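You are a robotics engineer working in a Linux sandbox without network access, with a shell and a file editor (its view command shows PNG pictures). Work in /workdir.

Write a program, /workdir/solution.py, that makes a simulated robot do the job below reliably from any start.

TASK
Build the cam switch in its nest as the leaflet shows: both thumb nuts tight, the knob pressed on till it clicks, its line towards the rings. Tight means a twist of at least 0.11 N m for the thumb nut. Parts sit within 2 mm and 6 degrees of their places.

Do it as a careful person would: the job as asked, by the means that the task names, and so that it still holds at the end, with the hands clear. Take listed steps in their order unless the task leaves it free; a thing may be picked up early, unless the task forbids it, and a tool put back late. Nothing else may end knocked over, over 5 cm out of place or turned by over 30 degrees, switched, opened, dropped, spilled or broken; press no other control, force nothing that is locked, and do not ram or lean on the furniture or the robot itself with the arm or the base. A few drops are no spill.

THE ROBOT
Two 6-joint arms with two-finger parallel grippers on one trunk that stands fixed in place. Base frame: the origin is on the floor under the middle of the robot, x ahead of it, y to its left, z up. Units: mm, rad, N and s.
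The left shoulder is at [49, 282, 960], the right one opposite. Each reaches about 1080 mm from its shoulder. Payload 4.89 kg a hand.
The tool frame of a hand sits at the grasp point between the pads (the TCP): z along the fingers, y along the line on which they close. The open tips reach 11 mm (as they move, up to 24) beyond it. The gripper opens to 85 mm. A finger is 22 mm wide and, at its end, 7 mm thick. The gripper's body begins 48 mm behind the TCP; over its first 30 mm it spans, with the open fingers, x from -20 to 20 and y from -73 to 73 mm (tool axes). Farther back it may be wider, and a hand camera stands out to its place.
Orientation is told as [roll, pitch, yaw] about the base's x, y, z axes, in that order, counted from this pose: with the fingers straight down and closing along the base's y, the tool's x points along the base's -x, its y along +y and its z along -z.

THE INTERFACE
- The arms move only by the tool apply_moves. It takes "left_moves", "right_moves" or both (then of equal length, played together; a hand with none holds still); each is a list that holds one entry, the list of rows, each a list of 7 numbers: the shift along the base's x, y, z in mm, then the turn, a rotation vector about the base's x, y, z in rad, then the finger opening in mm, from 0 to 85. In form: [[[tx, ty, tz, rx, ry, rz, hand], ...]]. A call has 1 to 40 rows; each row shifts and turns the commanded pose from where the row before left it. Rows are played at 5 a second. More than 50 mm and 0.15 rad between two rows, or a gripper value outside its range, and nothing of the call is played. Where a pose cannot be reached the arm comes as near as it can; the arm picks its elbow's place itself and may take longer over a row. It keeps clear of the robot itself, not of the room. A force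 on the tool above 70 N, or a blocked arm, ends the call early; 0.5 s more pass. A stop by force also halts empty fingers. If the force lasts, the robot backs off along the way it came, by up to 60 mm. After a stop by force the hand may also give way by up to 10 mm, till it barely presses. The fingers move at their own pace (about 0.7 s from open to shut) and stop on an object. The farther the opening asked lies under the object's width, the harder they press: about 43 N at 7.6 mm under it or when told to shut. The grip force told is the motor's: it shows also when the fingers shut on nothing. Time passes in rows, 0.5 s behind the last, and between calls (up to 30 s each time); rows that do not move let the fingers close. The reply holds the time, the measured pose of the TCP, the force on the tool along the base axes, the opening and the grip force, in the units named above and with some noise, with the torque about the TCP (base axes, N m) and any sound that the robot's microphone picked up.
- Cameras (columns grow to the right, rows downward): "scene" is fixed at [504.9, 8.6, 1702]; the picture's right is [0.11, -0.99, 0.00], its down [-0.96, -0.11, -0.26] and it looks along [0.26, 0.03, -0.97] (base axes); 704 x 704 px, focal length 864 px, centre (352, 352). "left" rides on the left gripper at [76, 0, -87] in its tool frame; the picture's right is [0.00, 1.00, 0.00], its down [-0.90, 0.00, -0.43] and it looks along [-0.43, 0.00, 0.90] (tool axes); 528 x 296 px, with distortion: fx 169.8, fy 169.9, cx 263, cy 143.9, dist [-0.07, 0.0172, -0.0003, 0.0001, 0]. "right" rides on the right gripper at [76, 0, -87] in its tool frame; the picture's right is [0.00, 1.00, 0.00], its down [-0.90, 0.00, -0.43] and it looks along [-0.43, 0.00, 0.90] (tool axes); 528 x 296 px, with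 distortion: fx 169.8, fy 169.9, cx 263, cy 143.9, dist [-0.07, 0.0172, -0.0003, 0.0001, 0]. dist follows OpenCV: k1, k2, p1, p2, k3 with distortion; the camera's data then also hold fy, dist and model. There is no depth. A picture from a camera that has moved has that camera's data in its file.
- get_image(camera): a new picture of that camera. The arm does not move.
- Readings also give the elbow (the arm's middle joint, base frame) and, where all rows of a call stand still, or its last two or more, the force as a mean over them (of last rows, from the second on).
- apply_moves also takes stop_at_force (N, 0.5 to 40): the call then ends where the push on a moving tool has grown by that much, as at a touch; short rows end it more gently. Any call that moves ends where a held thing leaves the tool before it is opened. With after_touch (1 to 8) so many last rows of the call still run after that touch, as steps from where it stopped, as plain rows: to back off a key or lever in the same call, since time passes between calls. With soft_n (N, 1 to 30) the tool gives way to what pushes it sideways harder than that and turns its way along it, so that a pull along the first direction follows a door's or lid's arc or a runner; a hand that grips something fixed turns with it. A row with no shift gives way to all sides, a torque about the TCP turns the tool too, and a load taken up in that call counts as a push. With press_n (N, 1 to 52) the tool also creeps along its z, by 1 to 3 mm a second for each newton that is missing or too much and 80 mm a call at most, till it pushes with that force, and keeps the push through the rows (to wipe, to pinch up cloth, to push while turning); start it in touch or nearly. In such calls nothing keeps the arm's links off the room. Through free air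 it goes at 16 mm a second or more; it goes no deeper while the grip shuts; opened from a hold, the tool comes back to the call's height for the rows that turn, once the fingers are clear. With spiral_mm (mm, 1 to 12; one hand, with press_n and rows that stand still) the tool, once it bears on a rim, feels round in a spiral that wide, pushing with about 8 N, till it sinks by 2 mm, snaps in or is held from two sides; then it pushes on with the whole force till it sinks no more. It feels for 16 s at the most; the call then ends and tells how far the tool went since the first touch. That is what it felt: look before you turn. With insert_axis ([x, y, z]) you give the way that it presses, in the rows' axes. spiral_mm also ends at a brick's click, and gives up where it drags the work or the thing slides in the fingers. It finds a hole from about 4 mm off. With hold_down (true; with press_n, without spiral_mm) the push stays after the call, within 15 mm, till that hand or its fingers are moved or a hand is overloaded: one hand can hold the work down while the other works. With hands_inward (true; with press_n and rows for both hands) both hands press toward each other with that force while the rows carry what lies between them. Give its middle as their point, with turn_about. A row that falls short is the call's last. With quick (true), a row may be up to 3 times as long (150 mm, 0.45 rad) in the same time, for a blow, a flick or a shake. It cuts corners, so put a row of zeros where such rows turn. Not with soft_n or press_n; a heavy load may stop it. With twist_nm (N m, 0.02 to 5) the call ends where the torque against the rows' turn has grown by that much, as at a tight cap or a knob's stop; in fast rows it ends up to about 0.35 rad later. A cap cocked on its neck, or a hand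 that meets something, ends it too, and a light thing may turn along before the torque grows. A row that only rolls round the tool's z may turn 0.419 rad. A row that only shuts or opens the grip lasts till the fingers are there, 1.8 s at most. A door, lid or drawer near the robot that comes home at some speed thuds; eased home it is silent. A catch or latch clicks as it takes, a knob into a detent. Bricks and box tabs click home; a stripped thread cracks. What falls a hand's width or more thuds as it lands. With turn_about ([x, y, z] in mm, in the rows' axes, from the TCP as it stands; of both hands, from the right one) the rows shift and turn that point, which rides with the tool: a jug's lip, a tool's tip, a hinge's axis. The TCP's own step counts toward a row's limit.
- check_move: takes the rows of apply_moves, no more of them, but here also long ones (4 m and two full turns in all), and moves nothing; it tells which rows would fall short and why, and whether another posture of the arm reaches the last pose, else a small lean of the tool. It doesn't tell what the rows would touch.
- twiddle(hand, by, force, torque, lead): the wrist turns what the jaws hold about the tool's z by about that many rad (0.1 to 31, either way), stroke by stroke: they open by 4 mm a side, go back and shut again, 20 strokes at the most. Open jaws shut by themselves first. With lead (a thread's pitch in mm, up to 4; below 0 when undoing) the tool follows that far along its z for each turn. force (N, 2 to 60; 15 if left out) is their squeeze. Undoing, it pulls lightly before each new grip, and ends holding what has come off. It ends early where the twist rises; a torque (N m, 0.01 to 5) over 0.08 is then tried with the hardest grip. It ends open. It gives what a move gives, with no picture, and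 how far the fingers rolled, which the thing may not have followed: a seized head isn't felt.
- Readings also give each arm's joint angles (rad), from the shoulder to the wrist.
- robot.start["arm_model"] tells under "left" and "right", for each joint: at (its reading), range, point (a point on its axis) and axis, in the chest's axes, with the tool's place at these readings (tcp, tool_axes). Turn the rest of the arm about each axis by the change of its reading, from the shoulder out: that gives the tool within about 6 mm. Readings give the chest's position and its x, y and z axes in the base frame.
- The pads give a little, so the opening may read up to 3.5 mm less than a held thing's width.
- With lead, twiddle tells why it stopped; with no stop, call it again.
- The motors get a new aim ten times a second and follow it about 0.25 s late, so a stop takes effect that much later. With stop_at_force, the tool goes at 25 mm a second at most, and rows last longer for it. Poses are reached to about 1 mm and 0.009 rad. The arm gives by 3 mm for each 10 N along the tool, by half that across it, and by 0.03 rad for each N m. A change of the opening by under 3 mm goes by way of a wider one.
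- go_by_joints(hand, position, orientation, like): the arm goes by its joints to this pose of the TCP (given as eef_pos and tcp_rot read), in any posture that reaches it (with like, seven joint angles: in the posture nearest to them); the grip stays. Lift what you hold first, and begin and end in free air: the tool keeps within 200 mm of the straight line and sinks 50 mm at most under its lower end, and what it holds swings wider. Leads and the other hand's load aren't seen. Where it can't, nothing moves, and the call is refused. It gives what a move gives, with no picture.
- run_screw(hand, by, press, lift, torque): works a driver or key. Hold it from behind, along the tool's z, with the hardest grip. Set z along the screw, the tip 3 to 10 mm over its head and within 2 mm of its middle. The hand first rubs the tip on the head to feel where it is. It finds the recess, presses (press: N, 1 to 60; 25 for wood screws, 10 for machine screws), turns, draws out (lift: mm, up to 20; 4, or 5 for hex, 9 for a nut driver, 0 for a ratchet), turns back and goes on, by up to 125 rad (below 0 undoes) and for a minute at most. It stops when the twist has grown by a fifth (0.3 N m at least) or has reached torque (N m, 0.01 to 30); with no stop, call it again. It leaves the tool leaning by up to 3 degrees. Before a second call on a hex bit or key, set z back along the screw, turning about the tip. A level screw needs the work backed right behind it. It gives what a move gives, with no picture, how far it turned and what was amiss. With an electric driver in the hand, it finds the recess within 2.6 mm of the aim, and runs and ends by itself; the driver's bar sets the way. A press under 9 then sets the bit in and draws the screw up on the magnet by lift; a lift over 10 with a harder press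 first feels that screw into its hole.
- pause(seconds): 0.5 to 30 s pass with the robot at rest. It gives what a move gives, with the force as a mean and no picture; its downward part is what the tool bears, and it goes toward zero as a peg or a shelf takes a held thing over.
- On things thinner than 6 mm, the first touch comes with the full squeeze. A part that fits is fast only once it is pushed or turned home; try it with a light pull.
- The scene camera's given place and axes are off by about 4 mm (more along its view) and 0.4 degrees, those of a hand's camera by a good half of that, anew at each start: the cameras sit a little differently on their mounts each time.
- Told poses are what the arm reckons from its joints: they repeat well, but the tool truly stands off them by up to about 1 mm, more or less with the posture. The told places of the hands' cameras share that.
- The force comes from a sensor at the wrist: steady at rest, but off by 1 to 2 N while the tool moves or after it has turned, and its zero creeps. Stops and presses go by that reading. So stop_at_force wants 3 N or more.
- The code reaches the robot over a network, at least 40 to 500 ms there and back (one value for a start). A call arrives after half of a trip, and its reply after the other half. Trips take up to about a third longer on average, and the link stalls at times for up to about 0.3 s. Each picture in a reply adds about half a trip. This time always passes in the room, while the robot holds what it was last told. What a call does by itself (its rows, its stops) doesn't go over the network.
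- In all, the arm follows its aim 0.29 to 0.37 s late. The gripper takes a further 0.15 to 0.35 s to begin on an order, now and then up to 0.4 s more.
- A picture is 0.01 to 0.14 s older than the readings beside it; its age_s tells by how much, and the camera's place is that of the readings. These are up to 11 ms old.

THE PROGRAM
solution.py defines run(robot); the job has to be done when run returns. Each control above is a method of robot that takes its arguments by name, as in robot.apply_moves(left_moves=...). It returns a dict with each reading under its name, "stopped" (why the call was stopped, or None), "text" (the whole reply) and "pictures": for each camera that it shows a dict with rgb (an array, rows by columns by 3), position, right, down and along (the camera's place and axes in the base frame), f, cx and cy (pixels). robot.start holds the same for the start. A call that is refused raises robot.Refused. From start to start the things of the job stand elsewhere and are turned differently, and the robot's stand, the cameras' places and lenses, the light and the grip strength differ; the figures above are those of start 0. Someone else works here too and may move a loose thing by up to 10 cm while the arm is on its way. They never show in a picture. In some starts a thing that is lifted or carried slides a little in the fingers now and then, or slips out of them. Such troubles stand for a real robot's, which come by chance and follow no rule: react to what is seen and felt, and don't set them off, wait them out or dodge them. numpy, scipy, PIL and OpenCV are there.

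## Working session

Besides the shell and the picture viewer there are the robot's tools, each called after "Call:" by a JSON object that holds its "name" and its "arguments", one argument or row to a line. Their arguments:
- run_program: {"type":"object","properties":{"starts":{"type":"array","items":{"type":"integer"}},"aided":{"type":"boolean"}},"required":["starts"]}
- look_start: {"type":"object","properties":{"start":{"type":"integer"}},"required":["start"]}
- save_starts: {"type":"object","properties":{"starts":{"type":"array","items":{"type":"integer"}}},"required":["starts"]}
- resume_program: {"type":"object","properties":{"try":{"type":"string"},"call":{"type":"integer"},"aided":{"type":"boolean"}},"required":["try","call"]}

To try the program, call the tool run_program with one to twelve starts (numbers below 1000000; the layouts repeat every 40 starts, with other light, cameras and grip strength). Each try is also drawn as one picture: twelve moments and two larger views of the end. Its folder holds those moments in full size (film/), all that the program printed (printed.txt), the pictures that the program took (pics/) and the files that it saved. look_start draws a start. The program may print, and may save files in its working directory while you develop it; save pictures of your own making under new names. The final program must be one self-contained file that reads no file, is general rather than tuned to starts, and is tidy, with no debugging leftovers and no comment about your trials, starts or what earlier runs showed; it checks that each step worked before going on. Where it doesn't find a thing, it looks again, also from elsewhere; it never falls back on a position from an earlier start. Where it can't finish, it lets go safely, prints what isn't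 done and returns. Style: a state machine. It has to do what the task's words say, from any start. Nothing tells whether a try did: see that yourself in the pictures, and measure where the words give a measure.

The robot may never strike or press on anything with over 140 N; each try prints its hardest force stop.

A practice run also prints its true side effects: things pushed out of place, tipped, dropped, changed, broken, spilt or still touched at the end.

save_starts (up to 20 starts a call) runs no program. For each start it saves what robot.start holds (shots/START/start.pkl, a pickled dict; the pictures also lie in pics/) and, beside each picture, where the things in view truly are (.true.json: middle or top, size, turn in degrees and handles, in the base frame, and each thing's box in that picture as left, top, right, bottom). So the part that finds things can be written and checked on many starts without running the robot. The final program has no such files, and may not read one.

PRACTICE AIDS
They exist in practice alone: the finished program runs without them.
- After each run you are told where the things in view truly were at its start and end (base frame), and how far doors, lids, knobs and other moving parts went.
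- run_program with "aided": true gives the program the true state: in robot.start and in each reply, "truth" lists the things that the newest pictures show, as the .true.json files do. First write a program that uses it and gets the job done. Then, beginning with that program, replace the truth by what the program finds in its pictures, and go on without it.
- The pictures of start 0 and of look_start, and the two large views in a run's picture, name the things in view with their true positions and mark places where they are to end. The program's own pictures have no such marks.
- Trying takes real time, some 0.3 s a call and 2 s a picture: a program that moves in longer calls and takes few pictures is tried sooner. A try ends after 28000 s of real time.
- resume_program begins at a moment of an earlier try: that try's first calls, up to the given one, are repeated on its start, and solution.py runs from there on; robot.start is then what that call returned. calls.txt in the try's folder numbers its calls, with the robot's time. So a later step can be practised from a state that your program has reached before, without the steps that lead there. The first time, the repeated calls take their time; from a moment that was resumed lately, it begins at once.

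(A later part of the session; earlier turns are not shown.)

```bash
cd /workdir && cat src/a_geom.py src/b_parts.py src/c_vision.py
```

```text
"""Builds the cam switch in its nest, in the order of the leaflet.

The scene camera finds the things roughly. The hand nearer to the nest (the
builder) calibrates its camera on the nest, measures each part from close by,
fits it and looks whether it sits. A part that is out of the builder's reach,
hemmed in, tipped over or askew in the fingers is first stood on a free spot.
Units: mm, rad, N, N m.
"""
import re
from collections import Counter
from dataclasses import dataclass
from enum import Enum, auto
from functools import cached_property
from itertools import product

import cv2
import numpy as np
from scipy.ndimage import maximum_filter1d
from scipy.optimize import least_squares
from scipy.spatial import ConvexHull
from scipy.spatial.transform import Rotation

PI = np.pi
UP = np.array([0.0, 0.0, 1.0])
BENCH_Z = 730.0


# ---------------------------------------------------------------- geometry

def frame(x=0.0, y=0.0, z=0.0, yaw=0.0, pitch=0.0, roll=0.0):
    cy, sy, cp, sp = np.cos(yaw), np.sin(yaw), np.cos(pitch), np.sin(pitch)
    cr, sr = np.cos(roll), np.sin(roll)
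    return np.array([[cy * cp, cy * sp * sr - sy * cr, cy * sp * cr + sy * sr, x],
                     [sy * cp, sy * sp * sr + cy * cr, sy * sp * cr - cy * sr, y],
                     [-sp, cp * sr, cp * cr, z],
                     [0.0, 0.0, 0.0, 1.0]])


def inverse(T):
    return np.linalg.inv(T)


def apply(T, points):
    return np.asarray(points, float) @ T[:3, :3].T + T[:3, 3]


def yaw_of(T):
    return np.arctan2(T[1, 0], T[0, 0])


def numbers_of(T):
    """The six numbers from which frame() makes T."""
    return np.r_[T[:3, 3], yaw_of(T), -np.arcsin(np.clip(T[2, 0], -1, 1)), np.arctan2(T[2, 1], T[2, 2])]


def wrap(angle, period=2 * PI):
    return (angle + period / 2) % period - period / 2


def length(v):
    return np.linalg.norm(v, axis=-1)


def unit(v):
    return v / np.maximum(length(v), 1e-9)[..., None]


def grid(*axes):
    return np.stack(np.meshgrid(*axes), -1).reshape(-1, len(axes))


def subdivide(line, step):
    """The corners of a line, with points between them that lie at most a step apart."""
    line = np.asarray(line, float)
    return np.vstack([np.linspace(a, b, int(np.ceil(length(b - a) / step)), endpoint=False)
                      for a, b in zip(line, line[1:])] + [line[-1]])


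def circle(radius, x=0.0, y=0.0, lobes=0.0):
    """An outline, anticlockwise; with lobes, that of a cam."""
    a = np.linspace(0, 2 * PI, 4 * int(max(3, 0.9 * radius)), endpoint=False)
    r = radius + lobes * np.cos(4 * a)
    return np.c_[x + r * np.cos(a), y + r * np.sin(a)]


def oblong(half_x, half_y):
    return np.array([(1.0, -1.0), (1.0, 1.0), (-1.0, 1.0), (-1.0, -1.0)]) * (half_x, half_y)


def rim(outline, z, facing=1, drop=0.0):
    """Edge points round an outline on a face that looks up (1) or down (-1), with a side face of height drop.

    An edge point is four vectors: its place, the edge's direction, and the normals of the two
    faces that meet there, each as long as its face is wide.
    """
    cap = facing * np.ptp(outline, axis=0).mean() * UP
    corners = np.c_[outline, np.full(len(outline), z)]
    points = []
    for start, end in zip(corners, np.roll(corners, -1, 0)):
        along = unit(end - start)
        side = drop * np.cross(along, UP) if drop else cap
        places = np.linspace(start, end, max(1, int(length(end - start) / 2)) + 2)[1:-1]
        points += [(place, along, cap, side) for place in places]
    return np.array(points)


class Solid:
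    """The convex hull of some points."""

    def __init__(self, points):
        self.points = np.asarray(points, float)
        faces = np.unique(ConvexHull(points).equations.round(4), axis=0)
        self.normals, self.offsets = faces[:, :3].T, faces[:, 3]

    def distance(self, points):
        """How far each point lies outside, at least."""
        return (points @ self.normals + self.offsets).max(-1)

    def entry(self, eye, points, skin=0.8):
        """Where the lines from eye (0) through the points (1) get under its skin; inf where they miss."""
        rate = (points - eye) @ self.normals + 1e-9
        at = -(eye @ self.normals + self.offsets + skin) / rate
        near, far = np.where(rate < 0, at, -np.inf).max(-1), np.where(rate > 0, at, np.inf).min(-1)
        return np.where(near < far, near, np.inf)


class Prism(Solid):
    """A convex outline drawn up from low to high."""

    def __init__(self, outline, low, high):
        super().__init__([(x, y, z) for z in (low, high) for x, y in outline])
        sides = [(dy, -dx, 0.0) for dx, dy in np.roll(outline, -1, 0) - outline]
        uprights = [((*corner, z), UP, sides[i - 1], sides[i])
                    for i, corner in enumerate(outline) for z in np.arange(low + 2.5, high - 2, 2)]
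        self.edges = np.vstack([rim(outline, high, 1, high - low), rim(outline, low, -1, high - low), uprights])


# ------------------------------------------------------------------- parts

@dataclass(frozen=True)
class Grip:
    """Two opposite faces of a part, for the pads."""
    yaw: float               # of the hand against the part
    width: float
    half_length: float
    low: float
    high: float
    true: bool = True        # it holds the part well enough to fit it

    @cached_property
    def points(self):
        return grid(np.linspace(-1, 1, 9) * self.half_length, [0], np.linspace(self.low, self.high, 9))


@dataclass(frozen=True, eq=False)
class Kind:
    """A sort of thing, in its own frame: the origin is the middle of its foot."""
    name: str
    colour: str
    solids: tuple
    period: float            # it looks the same after this turn
    marks: tuple = ()        # edges within its top and bottom faces
    grips: tuple = ()
    grip_z: float = 0.0      # finger tips over its foot
    pins: tuple = ()         # thin, mirroring solids that pictures hardly show

    @cached_property
    def points(self):
        return np.vstack([solid.points for solid in self.solids + self.pins])

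    @cached_property
    def middle(self):
        return UP * max(solid.points[:, 2].max() for solid in self.solids) / 2

    @cached_property
    def radius(self):
        return length(self.points[:, :2]).max()

    @property
    def dim(self):
        """Whether pictures show no more of it than its outline and its marks."""
        return self.colour in ("dark", "brass")

    @cached_property
    def edges(self):
        return np.vstack([solid.edges for solid in self.solids] + list(self.marks))


RODS = ((20.0, 16.0), (-20.0, -16.0))
ROD_TOP, SHAFT_TOP, THREAD_PITCH = 68.7, 72.0, 0.8
NEST_TOP, NEST_FLOOR = 12.0, 8.0


def slab(name, colour, thickness, grip_z, **more):
    return Kind(name, colour, (Prism(oblong(28, 24), 0, thickness),), PI, grip_z=grip_z,
                grips=(Grip(0, 48, 28, 0, thickness), Grip(PI / 2, 56, 24, 0, thickness)), **more)


def holes(thickness, top_radius):
    """The marks of the holes for the rods and the shaft, on both faces."""
    return tuple(rim(outline, z, facing) for z, facing, radius in ((thickness, 1, top_radius), (0, -1, 5))
                 for outline in (circle(radius), circle(2.8, *RODS[0]), circle(2.8, *RODS[1])))


NEST = Kind("nest", "grey", (Prism(oblong(48, 36), 0, NEST_TOP),), PI)
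PLATE = slab("shaft plate", "dark", 12, 5.5,
             pins=(Prism(oblong(3, 3), 12, SHAFT_TOP), *(Prism(circle(3, *rod), 12, ROD_TOP) for rod in RODS)))
BLUE, YELLOW, RED = DECKS = [slab(colour + " deck", colour, 13, 2.0, marks=holes(13, 14.2))
                             for colour in ("blue", "yellow", "red")]
DIAL = slab("dial plate", "light", 9, 1.5, marks=holes(9, 5) + tuple(rim(circle(3, 0, y), 9) for y in (-20, 20)))
CAM = Kind("cam", "light", (Prism(circle(12, lobes=1), 0, 10),), PI / 2, (rim(oblong(3.3, 3.3), 10),),
           tuple(Grip(i * PI / 8, 22, 6, 0, 10) if i % 4 == 2 else Grip(i * PI / 8, 25, 2, 0, 10, False)
                 for i in range(8)), 2.0)
NUT = Kind("thumb nut", "brass", (Prism(circle(7.45), 0, 15.5),), PI / 12, (rim(circle(3), 0, -1),),
           tuple(Grip(i * PI / 12, 14.7, 1.5, 1, 15) for i in range(12)), 5.0)
KNOB = Kind("knob", "dark", (Prism(circle(13), 0, 12), Prism(oblong(5.5, 15.8), 12, 27)), PI,
            (rim(oblong(1.2, 14), 27),),
            (Grip(PI / 2, 12, 14, 12, 27), Grip(0, 32, 4, 12, 27, False),
             *(Grip(i * PI / 12, 26, 2, 0, 12, False) for i in range(4, 9))), 17.0)

LEAFLET_HALF, LEAFLET_TOP = 210.0, 262.0
LEAFLET = Kind("leaflet", "light", (Solid([(x, y, z) for x, z in ((0, 0), (150, LEAFLET_TOP), (193, 0))
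                                           for y in (-LEAFLET_HALF - 4, LEAFLET_HALF + 4)]),), 2 * PI)


@dataclass(frozen=True)
class Step:
    """A step of the leaflet: where the part's foot ends in the nest's frame, and how high it first engages."""
    kind: Kind
    seat: tuple
    entry: float


ON_RODS, ON_SHAFT = NEST_FLOOR + ROD_TOP, NEST_FLOOR + SHAFT_TOP
STEPS = (Step(PLATE, (0, 0, NEST_FLOOR), NEST_TOP),
         Step(BLUE, (0, 0, 20), ON_RODS), Step(CAM, (0, 0, 22.5), ON_SHAFT),
         Step(YELLOW, (0, 0, 33), ON_RODS), Step(CAM, (0, 0, 35.5), ON_SHAFT),
         Step(RED, (0, 0, 46), ON_RODS), Step(CAM, (0, 0, 48.5), ON_SHAFT),
         Step(DIAL, (0, 0, 59), ON_RODS),
         Step(NUT, (*RODS[0], 68), ON_RODS), Step(NUT, (*RODS[1], 68), ON_RODS),
         Step(KNOB, (0, 0, 68.5), ON_SHAFT))


@dataclass(eq=False)
class Thing:
    kind: Kind
    pose: np.ndarray
    score: float = 1.0
    sure: bool = True        # it is known which way up it lies

    @property
    def middle(self):
        return apply(self.pose, self.kind.middle)

    @property
    def xy(self):
        return self.middle[:2]

    @property
    def points(self):
        return apply(self.pose, self.kind.points)

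    @property
    def tilt(self):
        return np.arccos(np.clip(self.pose[2, 2], -1, 1))

    def nudged(self, x):
        """Its pose after the shift and the turn about its middle that the six numbers x give."""
        return frame(*(self.middle + x[:3]), *x[3:]) @ frame(*-self.middle) @ self.pose

    def distance(self, points, pins=True):
        points = apply(inverse(self.pose), points)
        return np.min([solid.distance(points) for solid in self.kind.solids + self.kind.pins * pins], 0)

    def entry(self, eye, points):
        eye, points = (apply(inverse(self.pose), p) for p in (eye, points))
        return np.min([solid.entry(eye, points) for solid in self.kind.solids + self.kind.pins], 0)


# ------------------------------------------------------------------ vision

def ramp(value, low, high):
    return np.clip((value - low) / (high - low), 0, 1).astype(np.float32)


def blur(image, sigma):
    return cv2.GaussianBlur(image, (0, 0), sigma)


def quarter(image):
    return cv2.resize(np.float32(image), None, fx=0.25, fy=0.25, interpolation=cv2.INTER_AREA)


def vivid(rgb):
    """Makes colour count more than shade."""
    return rgb + 1.5 * (rgb - rgb.mean(-1, keepdims=True))


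def colour_masks(rgb, seen=True):
    """How far each pixel has each colour, judged against the green bench around it."""
    log = np.log(np.maximum(rgb, 0) + 4)
    tint = log[..., ::2] - log[..., 1:2]
    green = (tint[..., 0] < -0.08) & (tint[..., 1] < -0.03) & (tint.sum(-1) < -0.2) & seen
    red, blue = np.moveaxis(tint - (np.median(tint[green], 0) if green.sum() > 400 else (-0.19, -0.17)), -1, 0)
    bench = ramp(np.hypot(red, blue), 0.15, 0.08) * seen
    shade, share = quarter(log[..., 1] * (bench > 0.9)), quarter(bench > 0.9)
    level = (blur(shade, 8) + 0.01 * shade.sum() / (share.sum() + 1)) / (blur(share, 8) + 0.01)
    bright = log[..., 1] - cv2.resize(level, rgb.shape[1::-1])
    glare = ramp(rgb[..., 1], 210, 235)
    masks = {"blue": ramp(blue - red, 0.2, 0.4), "red": ramp(red + np.minimum(blue, 0), 0.4, 0.6),
             "yellow": ramp(-blue * (1 + 2 * glare), 0.1, 0.3)}
    grey = (1 - bench) * (1 - np.maximum.reduce(list(masks.values())))
    masks.update(bench=bench, bright=bright, grey=grey, light=grey * ramp(bright, -0.1, 0.15),
                 dark=np.maximum(grey * ramp(bright, 0.15, -0.05), ramp(bright, -0.9, -1.2) * (grey + bench)),
                 brass=np.maximum(ramp(-blue, 0.06, 0.18), 0.7 * grey * ramp(bright, 0.2, 0.4)))
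    return {name: np.float32(mask * seen) for name, mask in masks.items()}


class View:
    """A picture with its camera; pose, where given, replaces the camera's told pose."""

    def __init__(self, picture, pose=None, lowest_row=np.inf):
        self.rgb = np.asarray(picture["rgb"], np.float32)
        if pose is None:
            pose = frame(*picture["position"])
            pose[:3, :3] = Rotation.from_matrix(np.c_[picture["right"], picture["down"], picture["along"]]).as_matrix()
        self.pose, self.lowest_row = pose, lowest_row
        self.focal = np.array([picture["f"], picture.get("fy", picture["f"])], np.float32)
        self.centre = np.array([picture["cx"], picture["cy"]], np.float32) - 0.5
        self.dist = picture.get("dist", (0, 0, 0, 0, 0))

    @property
    def eye(self):
        return self.pose[:3, 3]

    @cached_property
    def masks(self):
        masks = colour_masks(blur(self.rgb, 0.7))
        return {**masks, "light": np.maximum(masks["light"], 0.85 * masks["grey"])}      # its sides lie in shade

    @cached_property
    def grain(self):
        """The usual step between neighbouring pixels, which is noise."""
        steps = length(vivid(np.diff(cv2.blur(self.rgb, (1, 3)), axis=1)))
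        return np.median(steps / np.sqrt(self.rgb[:, 1:].mean(-1) + 10))

    @cached_property
    def tones(self):
        return vivid(2 * np.sqrt(blur(self.rgb, 0.6) + 10))

    def pixels(self, q):
        """Pixels of points given in the camera's frame."""
        depth = np.maximum(q[..., 2], 1.0)
        x, y = q[..., 0] / depth, q[..., 1] / depth
        k1, k2, p1, p2, k3 = self.dist
        r = np.minimum(x * x + y * y, 9.0)
        s = 1 + r * (k1 + r * (k2 + r * k3))
        bent = np.stack([x * s + 2 * p1 * x * y + p2 * (r + 2 * x * x),
                         y * s + 2 * p2 * x * y + p1 * (r + 2 * y * y)], -1)
        return np.clip(bent * self.focal + self.centre, -1e4, 1e4)

    def project(self, points):
        return self.pixels(apply(inverse(self.pose), points))

    def inside(self, uv, margin=0.0):
        size = np.array(self.rgb.shape[1::-1])
        return np.all((uv >= margin) & (uv <= size - 1 - margin), -1)

    @staticmethod
    def sample(image, uv, smoothness=cv2.INTER_LINEAR):
        return cv2.remap(image, uv.astype(np.float32), None, smoothness, borderMode=cv2.BORDER_REPLICATE)

    def trace(self, edges, poses):
        """For each pose in the camera's frame: the edge points' pixels, their normals, and which of them show."""
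        poses = np.float32(poses)
        place, along, *faces = np.float32(edges).swapaxes(0, 1)[:, None] @ poses[:, :3, :3].swapaxes(1, 2)
        place = place + poses[:, None, :3, 3]
        uv = self.pixels(place)
        normal = unit(self.pixels(place + 0.3 * along) - uv)[..., ::-1] * np.float32([-1, 1])
        widths = [-self.focal[0] * (face * place).sum(-1) / (place * place).sum(-1) for face in faces]
        wide, narrow = np.maximum(*widths), np.minimum(*widths)
        level = (wide > 3) & ((narrow < 1) | (narrow > 3))
        upright = (wide * narrow < 0) & (np.abs((along * unit(place)).sum(-1)) < 0.9)
        return uv, normal, np.where(edges[:, 1, 2] == 0, level, upright) & self.inside(uv, 6)

    def sees(self, points, things):
        """Which of the points none of the things hides."""
        entries = [thing.entry(self.eye, points) > 1 for thing in things]
        return np.all([self.inside(self.project(points)), *entries], 0)

    def edges_of(self, thing, others=()):
        """The edge points of a thing that this view should show."""
        edges = thing.kind.edges
        edges = edges[self.trace(edges, [inverse(self.pose) @ thing.pose])[2][0]]
        points = apply(thing.pose, edges[:, 0])
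        entries = np.array([other.entry(self.eye, points) for other in (thing, *others)])
        shows = entries.min(0) > 1
        if thing.kind.dim:
            shows &= np.isinf(entries[0]) | np.all(edges[:, 2] == edges[:, 3], -1)
        return edges[shows]

    def match(self, edges, pose, reach):
        """Looks up to reach pixels to both sides of each edge point for the sharpest step."""
        uv, normal, _ = (a[0] for a in self.trace(edges, [pose]))
        offsets = np.arange(-reach - 0.75, reach + 0.76, 0.25)
        line = uv[:, None] + offsets[None, :, None] * normal[:, None]
        along = normal[:, None, ::-1] * [1, -1]
        profile = vivid(sum(self.sample(self.rgb, line + a * along, cv2.INTER_CUBIC) for a in (-0.8, 0.0, 0.8)) / 3)
        step = length(profile[:, 4:] - profile[:, :-4]) / np.sqrt(np.abs(profile.mean((1, 2))) + 10)[:, None]
        offsets = offsets[3:-3]
        before, here, after = step[:, :-2], step[:, 1:-1], step[:, 2:]
        peaks = here * ((here >= before) & (here > after))
        at = np.arange(len(uv)), np.argmax(peaks * np.exp(-0.5 * (offsets / reach) ** 2), 1)
        bend = np.minimum(before[at] - 2 * here[at] + after[at], -1e-6)
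        shift = offsets[at[1]] + 0.125 * np.clip((before[at] - after[at]) / bend, -1, 1)
        return uv + shift[:, None] * normal, normal, ramp(peaks[at] - 2 * self.grain, 0, 0.8)


def fit(views, thing, spread, others=(), reaches=(4, 2.5, 1.5), mount_spread=(0,) * 6):
    """Nudges a thing, and if allowed the camera on its mount, till its edges lie on those of the pictures.

    The spreads tell about how far each of the six numbers may be off. Gives the thing, scored by
    the share of its edges that the pictures bear out, and the camera's nudge.
    """
    spread = np.r_[spread, mount_spread].astype(float)
    numbers = np.diag(spread)[:, spread > 0]
    sights = [(view, view.edges_of(thing, others)) for view in views]
    sights = [(view, edges) for view, edges in sights if len(edges) > 7]
    if not sights:
        return Thing(thing.kind, thing.pose, 0.0), frame()

    def poses(x):
        pose, mount = thing.nudged(numbers[:6] @ x), frame(*numbers[6:] @ x)
        return [inverse(view.pose @ mount) @ pose for view, _ in sights]

    def misses(x):
        uv = np.vstack([view.pixels(apply(pose, edges[:, 0])) for (view, edges), pose in zip(sights, poses(x))])
        return ((uv - found) * normal).sum(1)

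    def residuals(x):
        miss, scale = misses(x), 0.2 * reach
        return np.r_[weight * np.sign(miss) * scale * np.sqrt(np.log1p((miss / scale) ** 2)), 0.4 * x]

    x = np.zeros(numbers.shape[1])
    for reach in reaches:
        matches = [view.match(edges, pose, reach) for (view, edges), pose in zip(sights, poses(x))]
        found, normal, weight = map(np.concatenate, zip(*matches))
        x = least_squares(residuals, x, max_nfev=12).x
    borne_out = (np.abs(misses(x)) < 0.8) & (weight > 0.2)
    return Thing(thing.kind, thing.nudged(numbers[:6] @ x), borne_out.mean()), frame(*numbers[6:] @ x)


def best_of(things):
    return max(things, key=lambda thing: thing.score, default=None)


def likeness(view, kind, poses, reach):
    """From 0 to 2, how well each pose lays the kind's body on its colour and its edges near steps."""
    uv, normal, shows = view.trace(kind.edges[::1 + len(kind.edges) // 130], inverse(view.pose) @ poses)
    step = length(view.sample(view.tones, uv + reach * normal) - view.sample(view.tones, uv - reach * normal))
    body = 0.8 * uv + 0.2 * uv.mean(1, keepdims=True)
    return (np.tanh(step / 4) * shows).sum(1) / (shows.sum(1) + 3) + view.sample(view.masks[kind.colour], body).mean(1)


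def likely_poses(views, kind, places, others):
    """Poses of a part that lies anyhow, its middle near one of the places, bred from random ones."""
    chance = np.random.default_rng(0)
    odds = np.ones(len(places))
    for view in views:
        column, row = np.clip(view.project(places).round().astype(int), 0, np.array(view.rgb.shape[1::-1]) - 1).T
        coloured = blur(view.masks[kind.colour], kind.radius / 4)[row, column]
        odds *= np.where(view.sees(places, others), coloured ** 2 + 1e-3, 0.3)
    for pitch, yaw in ((0, 0), (PI, 0), (PI / 2, kind.period / 2), (PI / 2, 0)):
        middles = chance.choice(places, 1500, p=odds / odds.sum())
        turns = Rotation.from_euler("ZYZ", [(a, pitch, yaw) for a in chance.uniform(0, 2 * PI, len(middles))])
        for reach in np.geomspace(2 + kind.radius / 10, 1, 12):
            poses = np.tile(frame(), (len(middles), 1, 1))
            poses[:, :3, :3], poses[:, :3, 3] = turns.as_matrix(), middles - turns.apply(kind.middle)
            buried = sum(other.distance(middles) < (4.5 if other.kind is kind else 2) for other in others)
            score = np.mean([np.where(view.sees(middles, others), likeness(view, kind, poses, reach), 1.2)
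                             for view in views], 0) - buried
            parents = np.tile(np.argsort(-score)[:24], 12)
            noise = reach * chance.normal(size=(len(parents), 6)) * (np.arange(len(parents)) // 24 / 11)[:, None]
            middles = middles[parents] + noise[:, :3]
            turns = Rotation.from_rotvec(noise[:, 3:] / (4 + kind.radius / 2)) * turns[parents]
        for flip in (frame(), frame(roll=PI), frame(pitch=PI)):
            yield poses[parents[0]] @ frame(*kind.middle) @ flip @ frame(*-kind.middle)


def locate(views, kind, poses, others, bench_z, least):
    """Fits a part from each of the poses; of the fits that score over least, gives the best, or None."""
    found = [fit(views, Thing(kind, pose), (3, 3, 3, 0.2, 0.2, 0.2), others, (2.5, 1.5))[0] for pose in poses]

    def evidence(part):
        return (part.score - 0.5) * sum(len(view.edges_of(part, others)) for view in views)

    def filled(part):
        body = (0.75 * part.points + 0.25 * part.middle)[None, :len(kind.solids[0].points)]
        shows = np.array([view.sees(body, others) for view in views]) + 0.01
        return np.average([view.sample(view.masks[kind.colour], view.project(body)) for view in views], weights=shows)

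    def possible(part):
        massive = [other for other in others if kind is not CAM or other.kind not in DECKS]
        return part.points[:, 2].min() > bench_z - 4 and all(
            other.distance((part.points + part.middle) / 2, pins=False).min() > (-4 if other.kind is NEST else 0)
            for other in massive)

    dev_found(found, evidence, filled)  # DEV
    return max((part for part in found if part.score > least and filled(part) > 0.58 and possible(part)),
               key=evidence, default=None)


class Chart:
    """A picture redrawn from above, one pixel a millimetre, with a mask for each colour."""
    LEVEL = 10.0

    def __init__(self, view, middle, half, bench_z):
        self.view, self.bench_z = view, bench_z
        self.corner = np.round(np.asarray(middle, float) - half)
        x, y = np.meshgrid(*(corner + np.arange(2 * half) for corner in self.corner))
        uv = view.project(np.stack([x, y, np.full(x.shape, bench_z + self.LEVEL)], -1))
        seen = view.inside(uv) & (uv[..., 1] < view.lowest_row)
        self.masks = colour_masks(view.sample(blur(view.rgb, 0.7), uv, cv2.INTER_CUBIC), seen)
        self.free = np.uint8(seen)

    def spots(self, points):
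        """Where points of the room show in the chart."""
        eye = self.view.eye
        rays = points - eye
        reach = (eye[2] - self.bench_z - self.LEVEL) / np.maximum(-rays[:, 2:], 5.0)
        return eye[:2] + reach * rays[:, :2] - self.corner

    def paint(self, image, points, value, origin=(0, 0)):
        hull = cv2.convexHull(np.int32(np.round(8 * (self.spots(points) - origin))))
        cv2.fillConvexPoly(image, hull, value, shift=3)

    def cover(self, thing):
        """Takes what a known thing hides out of the search."""
        for solid in thing.kind.solids + thing.kind.pins:
            outward = unit((solid.points - solid.points.mean(0)) * [1, 1, 0])
            self.paint(self.free, apply(thing.pose, solid.points + 2 * outward), 0)

    def bench_outline(self):
        solid = cv2.morphologyEx(np.uint8(blur(self.masks["bench"], 2) > 0.8), cv2.MORPH_OPEN, np.ones((9, 9)))
        contours = cv2.findContours(solid, cv2.RETR_EXTERNAL, cv2.CHAIN_APPROX_SIMPLE)[0]
        if not contours:
            return np.empty((0, 2))
        return cv2.convexHull(max(contours, key=cv2.contourArea))[:, 0] + self.corner

    def keep_within(self, outline):
        within = cv2.fillConvexPoly(np.zeros_like(self.free), cv2.convexHull(np.int32(outline - self.corner)), 1)
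        self.free &= cv2.dilate(within, np.ones((5, 5)))

    def find_leaflet(self):
        """Finds the leaflet by its lower edge: a long border with paper behind it and bench before it."""
        paper, bench = quarter(self.masks["light"]), quarter(self.masks["bench"])
        x, y = 4.0 * np.mgrid[-64:65, -64:65][::-1]
        found = []
        for yaw in np.radians(np.arange(-50, 51, 2)):
            back, side = x * np.cos(yaw) + y * np.sin(yaw), np.abs(y * np.cos(yaw) - x * np.sin(yaw))
            sheet, front, ends = (np.float32(m) / m.sum() for m in (
                (back > 0) & (back < 24) & (side < LEAFLET_HALF), (back < 0) & (back > -24) & (side < LEAFLET_HALF),
                (back > 0) & (back < 24) & (side > LEAFLET_HALF + 8) & (side < LEAFLET_HALF + 40)))
            score = cv2.filter2D(paper, -1, sheet - 0.2 * ends, borderType=cv2.BORDER_CONSTANT) \
                + cv2.filter2D(bench, -1, front - sheet, borderType=cv2.BORDER_CONSTANT)
            _, top, _, at = cv2.minMaxLoc(score)
            if top > 1:
                found.append(Thing(LEAFLET, frame(*(self.corner + 4 * np.array(at) + 1.5), self.bench_z, yaw), top))
        return best_of(found)

    def find(self, kind, count=1, least=0.45):
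        """The best matches for upright things of one kind; each is then taken out of the search."""
        found = []
        size = 0.45 * np.sqrt(cv2.contourArea(cv2.convexHull(np.float32(kind.points[:, :2]))))
        for _ in range(count):
            mask = self.masks[kind.colour] * self.free
            inner, outer = (cv2.blur(mask, (2 * int(k * size) + 1,) * 2) for k in (0.9, 1.9))
            blobs = inner - outer
            matches = []
            for _ in range(6):
                _, top, _, at = cv2.minMaxLoc(blobs)
                if top < 0.15:
                    break
                cv2.circle(blobs, at, int(2 * size), 0, -1)
                matches.append(self.match(kind, mask, np.array(at)))
            best = best_of(matches)
            if best is None or best.score < least:
                break
            self.cover(best)
            found.append(best)
        return found

    def match(self, kind, mask, at):
        """Turns and shifts the kind's silhouette till it fills with its colour, with none around it."""
        half, slack = int(kind.radius + 1.4 * kind.middle[2] + 8), int(4 + 0.25 * kind.radius)
        side = 2 * (half + slack) + 1
        patch, bright = (cv2.getRectSubPix(a, (side, side), at.astype(float)) for a in (mask, self.masks["bright"]))
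        found = []
        for yaw in np.arange(0, kind.period - 0.01, PI / 24):
            pose = frame(*(self.corner + at), self.bench_z, yaw)
            body = np.zeros((2 * half + 1,) * 2, np.float32)
            for solid in kind.solids:
                self.paint(body, apply(pose, solid.points), 1.0, at - half)
            around = cv2.dilate(body, cv2.getStructuringElement(cv2.MORPH_ELLIPSE, (11, 11))) - body
            score = cv2.matchTemplate(patch, body / body.sum() - around / around.sum(), cv2.TM_CCORR)
            if kind is KNOB:
                line, bar = np.zeros_like(body), np.zeros_like(body)
                self.paint(line, apply(pose, kind.marks[0][:, 0]), 1.0, at - half)
                self.paint(bar, apply(pose, kind.marks[0][:, 0] * [4, 1, 1]), 1.0, at - half)
                contrast = cv2.matchTemplate(bright, line / line.sum() - bar / bar.sum(), cv2.TM_CCORR)
                score += 0.4 * np.tanh(2 * contrast) - 0.1
            _, top, _, shift = cv2.minMaxLoc(score)
            found.append(Thing(kind, frame(*(self.corner + at + shift - slack), self.bench_z, yaw), top))
        return best_of(found)
```

```bash
cd /workdir && cat src/d_arm.py src/e_bench.py
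```

```text
# -------------------------------------------------------------------- arms
# A hand's frame sits at the TCP, with z up the hand, y along the closing line and the camera
# towards -x. A stance is the six numbers of that frame, its yaw not wrapped.

class Mishap(Exception):
    """Something went otherwise than planned."""


def stance(x, y, z, yaw=0.0, pitch=0.0, roll=0.0):
    return np.array([x, y, z, yaw, pitch, roll], float)


def at_height(place, z):
    return np.r_[place[:2], z, place[3:]]


def tip_reach(opening):
    """How far the finger tips stand beyond the TCP."""
    return np.sqrt(57.5 ** 2 - (opening / 2 - 5.5) ** 2) - 33.0


HAND_BALLS = ((0, 0, 95, 42), (0, 0, 130, 45), (0, 0, 185, 48), (0, 0, 242, 66), (50, 0, 140, 30),
              (-82, 0, 100, 28), (-55, 0, 125, 25))
PAD_HALF = 11.0
LEAN_RANGE = (-0.6, 1.0)     # beyond it, the camera or the wrist meets the bench


def hand_shape(opening):
    """The fingers and the hand as balls: their middles and radii."""
    tip, pad = -tip_reach(opening), opening / 2
    outer = ((PAD_HALF, pad, tip + 36), (PAD_HALF, pad, tip), (PAD_HALF, pad + 7, tip), (9, pad + 13, tip + 8),
             (11, pad + 18, tip + 24), (14, pad + 31, tip + 48), (14, 70, 68))
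    inner = ((20, pad + 14, tip + 42), (20, pad + 2, tip + 42), (20, 11, 68), (20, 0, 68))
    profile = np.vstack([subdivide(outer, 6), subdivide(inner, 6)])
    fingers = (profile[:, None] * grid(np.linspace(-1, 1, 7), (-1, 1), (1,))).reshape(-1, 3)
    balls = np.vstack([np.c_[fingers, np.zeros(len(fingers))], HAND_BALLS])
    return balls[:, :3], balls[:, 3]


class Arm:
    def __init__(self, robot, side):
        self.robot, self.side = robot, side
        self.reading = robot.start
        self.opening = 85.0
        self.load = None         # width of what it should be holding
        self.sounds = ""
        self.camera = inverse(self.pose) @ View(robot.start["pictures"][side]).pose
        self.calibrated = False
        model = robot.start["arm_model"][side]
        point, axis = np.array(model["point"]), np.array(model["axis"])
        self.base = point[0] + robot.start["chest position"]
        self.span = sum(length(np.cross(point[b] - point[a], axis[1])) for a, b in ((1, 3), (3, 4)))
        self.sidestep = (point[5] - point[0]) @ axis[1]
        self.wrist = abs((point[6] - point[5]) @ axis[5])
        self.tool = abs((model["tcp"] - point[5]) @ axis[6])
        self.rest = stance(430, self.base[1] * 1.12, BENCH_Z + 250)
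        eye = robot.start["pictures"]["scene"]["position"]
        places = grid((430, 380, 330), self.base[1] * np.array([1.12, 0.85, 0.6]), BENCH_Z + np.array([250, 350]))
        self.aside = min((stance(*place) for place in places),           # where it waits for a scene picture
                         key=lambda place: self.hides(place, eye) + 1e-4 * length(place - self.rest))
        self.take_stock()

    def read(self, name):
        return np.array(self.reading[f"{self.side}_{name}"], float)

    @property
    def pose(self):
        return frame(*self.read("eef_pos"), *self.read("tcp_rot")[::-1])

    @property
    def measured(self):
        return self.stance_of(self.pose)

    def take_stock(self):
        """After a call that moved the arm by itself, the readings are all that is known of its aim."""
        self.stance, self.aim, self.agreed = self.measured, self.measured, 0

    def heading(self, xy):
        """Direction of the arm's plane with the wrist over xy."""
        d = np.asarray(xy)[:2] - self.base[:2]
        return np.arctan2(d[1], d[0]) - np.arcsin(np.clip(self.sidestep / length(d), -1, 1))

    def stance_of(self, pose):
        """The stance for a pose, its yaw counted from the middle of the wrist's range."""
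        place = numbers_of(pose)
        heading = self.heading(place)
        place[3] = heading + wrap(place[3] - heading)
        return place

    def stretch(self, place):
        """The share of the arm's span that a stance takes; over 1 it is out of reach."""
        ahead, side, up = frame(*place)[:3, :3].T
        top = place[:3] + self.tool * up
        heading = self.heading(top)
        across = np.array([-np.sin(heading), np.cos(heading), 0.0])
        link = unit(np.cross(across, up))
        wrist = top - self.wrist * link - self.sidestep * across
        twist = max(abs(np.arctan2(side @ link, ahead @ link)), abs(place[3] - heading))
        return length(wrist - self.base) / self.span if twist < 2.8 and wrist[2] > BENCH_Z + 145 else np.inf

    def hides(self, place, eye):
        """The share of the bench before the robot that the arm, its hand upright at a stance, hides from the eye."""
        plane = frame(*self.base, self.heading(place))
        hand, side = apply(inverse(plane), place[:3]), (0, self.sidestep, 0)
        wrist = hand + (-self.wrist, -self.sidestep, self.tool)
        elbow = (wrist + np.cross(unit(wrist), (0, 1, 0)) * np.sqrt(self.span ** 2 - wrist @ wrist)) / 2
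        links = apply(plane, subdivide((hand, hand + self.tool * UP, wrist + side, wrist, elbow, elbow + side), 40))
        rays = unit(grid(np.arange(540, 1000, 20), np.arange(-300, 460, 20), [BENCH_Z]) - eye)[:, None]
        return np.any(length(np.cross(rays, links - eye)) < 75, 1).mean()

    def look(self):
        picture = self.robot.get_image(camera=self.side)["pictures"][self.side]
        return View(picture, self.pose @ self.camera, lowest_row=165)

    def call(self, control, **arguments):
        """Runs a control and tells why it stopped early, or None."""
        self.reading = getattr(self.robot, control)(**arguments)
        self.sounds += str(self.reading.get("heard") or "")
        if self.load is not None and not self.load - 4.0 < self.read("grip_width") < self.load + 2.5:
            self.load = None
            self.take_stock()
            raise Mishap(f"the {self.side} hand does not hold its part: it is {self.read('grip_width')} mm open")
        short = [name for name in self.reading if name.startswith(f"{self.side} hand out of reach")]
        return self.reading["stopped"] or next(iter(short), None)

    def move(self, *places, pace=40.0, rest=0, free=True, **options):
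        """Goes through the stances; tells whether a stop that the options ask for ended it."""
        path, last = [], self.stance
        for place in places or [last]:
            steps = int(np.ceil(max(1, length((place - last)[:3]) / pace, np.abs(place - last)[3:].sum() / 0.13)))
            path += list(np.linspace(last, place, steps + 1)[1:])
            last = place
        path += [last] * rest
        for first in range(0, len(path), 40):
            leg = [self.aim] + path[first:first + 40]
            rows = [[*(b - a)[:3], *Rotation.from_matrix(frame(*b)[:3, :3] @ frame(*a)[:3, :3].T).as_rotvec(),
                     self.opening] for a, b in zip(leg, leg[1:])]
            stopped = self.call("apply_moves", **{self.side + "_moves": [np.array(rows).tolist()]}, **options)
            self.stance, self.aim = leg[-1].copy(), leg[-1].copy()
            if stopped and "on the row's line" in stopped and length((leg[-1] - leg[1])[:2]) < 0.01:
                self.stance[2] = self.aim[2] = self.pose[2, 3]
            elif stopped:
                self.take_stock()
            elif free:
                self.agreed = min(self.agreed + 1, 5)
                self.aim += (self.measured - self.aim) / self.agreed
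            if stopped and not options:
                raise Mishap(stopped)
            if stopped:
                return True
        return False

    def raised(self, z):
        """Its stance at the height z, or as high as it reaches there."""
        while z > self.stance[2] and 1.001 < self.stretch(at_height(self.stance, z)) < np.inf:
            z -= 1
        return at_height(self.stance, z)

    def rise(self, z, **options):
        return self.move(self.raised(z), **options)

    def home_in(self, place):
        """Goes to a place close by, and makes up for what the arm falls short of it sideways."""
        goal = place
        for _ in range(5):
            self.move(goal, pace=10, free=False)
            error = (self.measured - place)[:2]
            if length(error) < 0.45:
                break
            goal = goal - stance(*0.7 * error, 0)

    def feel(self, z, force=5.0, pace=1.0):
        """Sinks to z, or till it meets something; tells whether it did."""
        return z < self.stance[2] and self.rise(z, pace=pace, free=False, stop_at_force=force)

    def grip(self, opening, load=None):
        self.opening, self.load = float(opening), load
        if self.call("apply_moves", **{self.side + "_moves": [[[0.0] * 6 + [self.opening]]]}):
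            self.take_stock()

    def twiddle(self, by, torque):
        """Turns the nut in its fingers; tells how far, and the twist that stopped it or else 0."""
        self.opening, self.load = NUT.grips[0].width + 8, None
        stopped = self.call("twiddle", hand=self.side, by=by, torque=torque, lead=float(np.copysign(THREAD_PITCH, by)))
        self.take_stock()
        told = re.search(r"at about ([\d.]+) N m", stopped or "")
        twist = float(told[1]) if told else torque * ("twist" in (stopped or ""))
        if stopped and not twist and by > 0:
            raise Mishap(stopped)
        return self.reading.get("fingers rolled", 0.0), twist


# --------------------------------------------------------------- the bench

@dataclass
class Grasp:
    arm: Arm
    part: Thing
    place: np.ndarray
    width: float
    opening: float
    pitch: float             # of the hand, for setting the part down
    exact: bool              # upright and in the middle, as fitting needs it
    cost: float


DETOUR, NO_GAIN = 10.0, 100.0    # costs of a grasp that is not exact, and of one that leaves the part as it lies


def hold(part, grip, flip, lean, shift):
    """The hand's pose for a grip on a part as it lies, the pitch that sets it down more upright, and a cost."""
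    kind = part.kind
    face = part.pose @ frame(yaw=grip.yaw + flip)
    roll = np.arcsin(np.clip(face[2, 1], -1, 1))
    if abs(roll) > 0.6:
        return None
    level = frame(*apply(face, grip.points.mean(0)), np.arctan2(-face[0, 1], face[1, 1]), 0, roll)
    lying = inverse(level) @ part.pose
    tilt = np.arctan2(lying[0, 2], lying[2, 2])
    foot = apply(lying, kind.points)[:, 2].min()
    tips = foot + kind.grip_z if abs(tilt) < 0.5 else max(foot + 1.5, -14)
    pad = level @ frame(shift, 0, tips + (PAD_HALF - 1) * abs(np.sin(lean)), 0, lean)

    # A part rights itself from a small tilt; one on its head goes by way of its side.
    wanted, slack = lean - tilt, 0.45
    if abs(tilt) >= 2.3:
        wanted, slack = lean - wrap(tilt - PI) - np.copysign(PI / 2, lean), 0.05
    pitch = np.clip(wanted, *LEAN_RANGE)
    cost = 30 * abs(pitch - wanted) + 20 * abs(roll)
    if abs(pitch - wanted) > slack:
        pitch, cost = lean, NO_GAIN
    standing = frame(pitch=pitch) @ inverse(pad) @ part.pose
    overhang = apply(standing, kind.points)[:, 2].min() + (PAD_HALF - 1) * abs(np.sin(pitch))
    pad = pad @ frame(z=max(overhang + 0.5, 0) / np.cos(pitch))
    across, _, up = apply(inverse(pad) @ face, grip.points).T
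    depth = np.minimum(up, PAD_HALF - np.abs(across)).max()
    return (pad @ frame(z=tip_reach(grip.width)), pitch, cost + 15 / depth) if depth > 2.5 else None


class Bench:
    """What is known of the things on the bench, and where the hands fit between them."""

    def __init__(self, arms):
        self.arms, self.builder = arms, None
        self.z = BENCH_Z
        self.outline = self.nest = self.leaflet = None
        self.built, self.loose = [], []
        self.clutter = []        # what was taken for a part, or met where nothing should be
        self.missed = []         # the stances of grasps that took hold of nothing
        self.wary = False        # a hand has met something unseen, so it keeps high for pictures
        self.scene_error = np.zeros(3)

    # ---- what is where

    @property
    def fixed(self):
        return [thing for thing in (self.nest, self.leaflet) if thing] + self.built

    @property
    def wanted(self):
        return [step.kind for step in STEPS[len(self.built):]]

    @property
    def top(self):
        """How high the things stand, apart from the leaflet."""
        return max([self.z + 30] + [thing.points[:, 2].max() for thing in self.things(self.leaflet)])

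    @property
    def safe_z(self):
        """The height at which an empty hand passes over them."""
        return max(self.top, self.z + ON_SHAFT) + 38

    def things(self, but=None):
        return [thing for thing in self.fixed + self.loose if thing is not but]

    def seated(self, step):
        return Thing(step.kind, self.nest.pose @ frame(*step.seat))

    def stands(self, part):
        return part.tilt < 1e-3 and abs(part.pose[2, 3] - self.z) < 0.1

    def find_fallen(self, views, step, guess=None):
        """Finds a step's part on its seat or lying anyhow: near a guess, or else, less surely, around the nest."""
        kind, seated = step.kind, self.seated(step)
        xy, half = (guess.xy, 16 + kind.radius / 2) if guess else (self.nest.xy, 85)
        least = {"brass": 0.58, "dark": 0.64}.get(kind.colour, 0.72) if guess else 0.55
        others = [thing for thing in self.things() if length(thing.xy - xy) < half + 60 + thing.kind.radius]
        places = grid(*(np.arange(-half, half, 2.5) + middle for middle in xy), self.z + np.arange(4, 105, 2.5))
        gaps = np.min([places[:, 2] - self.z] + [thing.distance(places) for thing in others
                                                 if thing is not self.leaflet], 0)
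        vain = np.any([thing.distance(places) < 0 for thing in [self.leaflet] + self.clutter * (not guess)], 0)
        places = places[(gaps > 2) & (gaps < kind.radius + 2) & ~vain]
        dev_study(views, kind, places, others)  # DEV
        poses = likely_poses(views, kind, places, others) if views and len(places) else ()
        return locate(views, kind, [seated.pose, (guess or seated).pose, *poses], others, self.z, least)

    def chart(self, view, middle, half):
        chart = Chart(view, middle, half, self.z)
        chart.keep_within(np.vstack([circle(1050, *arm.base[:2]) for arm in self.arms]))
        if self.outline is not None:
            chart.keep_within(np.vstack([self.outline, chart.bench_outline()]))
        for thing in self.fixed + self.clutter:
            chart.cover(thing)
        return chart

    def take_in(self, view):
        """Brings what is known up to date with a wide picture."""
        chart = self.chart(view, (750, 50), 520)
        first_sight = self.nest is None
        if first_sight and not self.find_fixtures(chart):
            return
        before, self.loose = self.loose, []
        for kind in (BLUE, YELLOW, RED, DIAL, PLATE, KNOB, CAM, NUT):
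            unseen, seen = [part for part in before if part.kind is kind], []
            for found in chart.find(kind, self.wanted.count(kind)):
                found.sure = first_sight
                seen.append(next((part for part in unseen if length(part.xy - found.xy) < 9), found))
                unseen = [part for part in unseen if part not in seen]
            self.loose += (seen + unseen)[:self.wanted.count(kind)]

    def find_fixtures(self, chart):
        outline = chart.bench_outline()
        if not len(outline):
            return False
        chart.keep_within(outline)
        leaflet = chart.find_leaflet()
        if leaflet is None:
            return False
        chart.cover(leaflet)
        for guess in chart.find(NEST):
            ray = guess.middle - chart.view.eye      # its sides mirror the bench, so the guess is loose along the ray
            poses = [frame(*ray[:2] * z / ray[2]) @ guess.pose for z in np.linspace(-NEST_TOP, NEST_TOP, 9)]
            self.nest = best_of(fit([chart.view], Thing(NEST, pose), (5, 5, 0, 0.2, 0, 0))[0] for pose in poses)
            self.outline, self.leaflet = outline, leaflet
            self.builder = min(self.arms, key=lambda arm: max(
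                length(self.seated(step).xy - arm.base[:2]) for step in STEPS))
        return self.nest is not None

    def refine(self, view, guesses, others=()):
        """The best fit from the guesses of a standing thing, each also turned crosswise."""
        return best_of(fit([view], Thing(guess.kind, guess.pose @ frame(yaw=turn)), (5, 5, 0, 0.2, 0, 0), others)[0]
                       for guess in guesses for turn in (0, guess.kind.period / 2))

    def correct(self, nest):
        """Moves all that was seen from afar by as much as the nest has turned out to be off."""
        error = nest.middle - self.nest.middle
        for thing in self.things():
            thing.pose = frame(*error) @ thing.pose
        self.outline = self.outline + error[:2]
        self.scene_error += error
        self.nest, self.z = nest, nest.pose[2, 3]

    # ---- where a hand fits

    def clearance(self, places, opening, things=None):
        middles, radii = hand_shape(opening)
        points = np.array([apply(frame(*place), middles) for place in places])
        return min([np.inf] + [(thing.distance(points) - radii).min() for thing in things or self.things()
                               if length(points[..., :2] - thing.xy).min() < thing.kind.radius + 80])

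    def route(self, arm, place, z):
        """Stances that take a hand to a place at the height z or over it, drawn back where the way is not free."""
        start, end = arm.raised(max(arm.stance[2], z)), at_height(place, max(place[2], z))
        routes = [[start, end]] + [[start, *(stance(p[0] - back, *p[1:4]) for p in (start, end)), end]
                                   for back in (0, 40, 80, 120, 180)]
        for route in routes:
            way = np.vstack([np.linspace(a, b, 12)[1:-1] for a, b in zip(route, route[1:])])
            if max(map(arm.stretch, way)) < 1 and self.clearance(way, arm.opening) > 2:
                return route + [place]
        return routes[0] + [place]

    def skim(self, arm, route, kind, held):
        """Lowers a route to just over what stands on the way, so that a held part has not far to fall."""
        way, heights = subdivide(route, 18), []
        for place in way:
            part = Thing(kind, frame(*place) @ held)
            tops = [thing.points[:, 2].max() for thing in self.things(self.leaflet)
                    if length(thing.xy - part.xy) < thing.kind.radius + length(part.points[:, :2] - part.xy).max() + 6]
            z = place[2] + max([self.z + 12] + tops) + 10 - part.points[:, 2].min()
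            while z < place[2] and (arm.stretch(at_height(place, z)) > 1
                                    or self.clearance([at_height(place, z)], arm.load) < 6):
                z += 5
            heights.append(min(z, place[2]))
        way[:, 2] = maximum_filter1d(heights, 3)
        return way

    def viewpoint(self, arm, target, yaw, back=10.0, pitch=0.0, z=None):
        """The cost and the stance of the view of a point nearest to a wish; back is the camera's distance."""
        z = self.safe_z if z is None or self.wary else z
        changes = grid(np.arange(-8, 9) * 0.4, (0, 0.15, 0.35, -0.15, -0.3, -0.45), (0, -30, 30, 70, 110, 160),
                       np.arange(0, max(self.safe_z - z, 0) + 20, 25))
        costs = np.abs(changes) @ (1.5, 3, 1 / 30, 1 / 50)
        for i in np.argsort(costs):
            turn, nod, farther, higher = changes[i]
            camera = apply(frame(0, 0, 0, yaw + turn, pitch + nod), arm.camera[:3, 3])
            over = apply(frame(*target, yaw + turn), [-back - farther, 0, 0]) - camera
            place = stance(*over[:2], z + higher, yaw + turn, pitch + nod)
            _, down, depth = apply(inverse(frame(*place) @ arm.camera), target)
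            both = place, at_height(place, max(place[2], self.safe_z))
            if (-0.62 < down / depth < 0.3 and place[4] >= LEAN_RANGE[0]
                    and max(map(arm.stretch, both)) < 0.995 and self.clearance(both, 85) > 6):
                return costs[i], place
        return np.inf, None

    def plan_grasp(self, part, arms, may_fit=True):
        """The cheapest grasp of a part, or None."""
        best = None
        leans = np.arange(LEAN_RANGE[0], LEAN_RANGE[1] + 0.01, 0.1).round(2)
        ways = sorted(product(leans, (0, -4, 4, -8, 8, -13, 13)), key=lambda way: 12 * abs(way[0]) + abs(way[1]) / 6)
        for (lean, shift), grip, flip in product(ways, part.kind.grips, (0, PI)):
            true = may_fit and grip.true and lean == shift == 0 and part.tilt < 1e-3
            least = DETOUR * (not true) + 12 * abs(lean) + abs(shift) / 6 + 3 * (not grip.true)
            found = None if best and least > best.cost else hold(part, grip, flip, lean, shift)
            for arm in arms if found else ():
                place = arm.stance_of(found[0])
                cost = least + found[2] + 0.4 * abs(place[3] - arm.heading(place))
                cost += sum(DETOUR * (length((place - miss) * [1, 1, 1, 40, 40, 40]) < 15) for miss in self.missed)
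                if arm is not self.builder:
                    cost += 2 + DETOUR * true
                if best and cost + 1 > best.cost:
                    continue
                if max(map(arm.stretch, (place, at_height(place, self.safe_z)))) > 0.993:
                    continue
                if part.distance(apply(found[0], hand_shape(grip.width + 2)[0]), pins=False).min() < 0:
                    continue
                shutting = min(self.clearance([place], grip.width + gap, self.things(part)) for gap in (0, 4))
                if shutting < -1:
                    continue
                cost += DETOUR * max(1 - shutting, 0)
                descent = [place + stance(0, 0, up) for up in (0, 8, 20, 40)]
                for gap in (8.0, 5.0, 3.0, 2.0):
                    opening = grip.width + 2 * gap
                    if best and cost + 8 / gap > best.cost:
                        break
                    room = self.clearance(descent, opening, [part] + self.things(part))
                    if room > 0.3 and (best is None or cost + 8 / room < best.cost):
                        best = Grasp(arm, part, place, grip.width, opening, found[1],
                                     true and arm is self.builder, cost + 8 / room)
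        return best

    def plan_setdown(self, grasp, held):
        """The stance that stands a held part on a free spot where the builder can go on with it, or None."""
        arm, kind = grasp.arm, grasp.part.kind
        spots = grid(np.arange(450, 950, 15.0), np.arange(-400, 500, 15.0), [self.z + 2])
        margins = {LEAFLET: 50, NEST: 15}
        room = np.min([thing.distance(spots) - margins.get(thing.kind, 0) for thing in self.things() + self.clutter]
                      + [[cv2.pointPolygonTest(np.float32(self.outline), spot[:2], True) for spot in spots]], 0)
        room -= kind.radius
        cost = length(spots[:, :2] - arm.stance[:2]) + 15 * np.maximum(35 - room, 0)
        spots = [spots[i] for i in np.argsort(cost) if room[i] > 6
                 and self.builder.stretch(stance(*spots[i, :2], self.safe_z, self.builder.heading(spots[i]))) < 0.96]
        for spot, turn in product(spots[:20] + spots[20::15], (0, 1, -1, 2, -2, 3, -3, 4)):
            yaw = arm.stance[3] + arm.heading(spot) - arm.heading(arm.stance) + turn * PI / 4
            hanging = Thing(kind, frame(0, 0, 0, yaw, grasp.pitch) @ held)
            hand = frame(*(spot[:2] - hanging.xy), self.z - hanging.points[:, 2].min(), yaw, grasp.pitch)
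            place = arm.stance_of(hand)
            both = place, at_height(place, self.safe_z + 20)
            if max(map(arm.stretch, both)) > 0.99 or self.clearance(both, grasp.width + 16) < 4:
                continue
            if hanging.tilt < 0.5:
                return place
            sequel = self.plan_grasp(Thing(kind, hand @ held), [self.builder])
            if sequel and sequel.cost < NO_GAIN:
                return place
        return None
```

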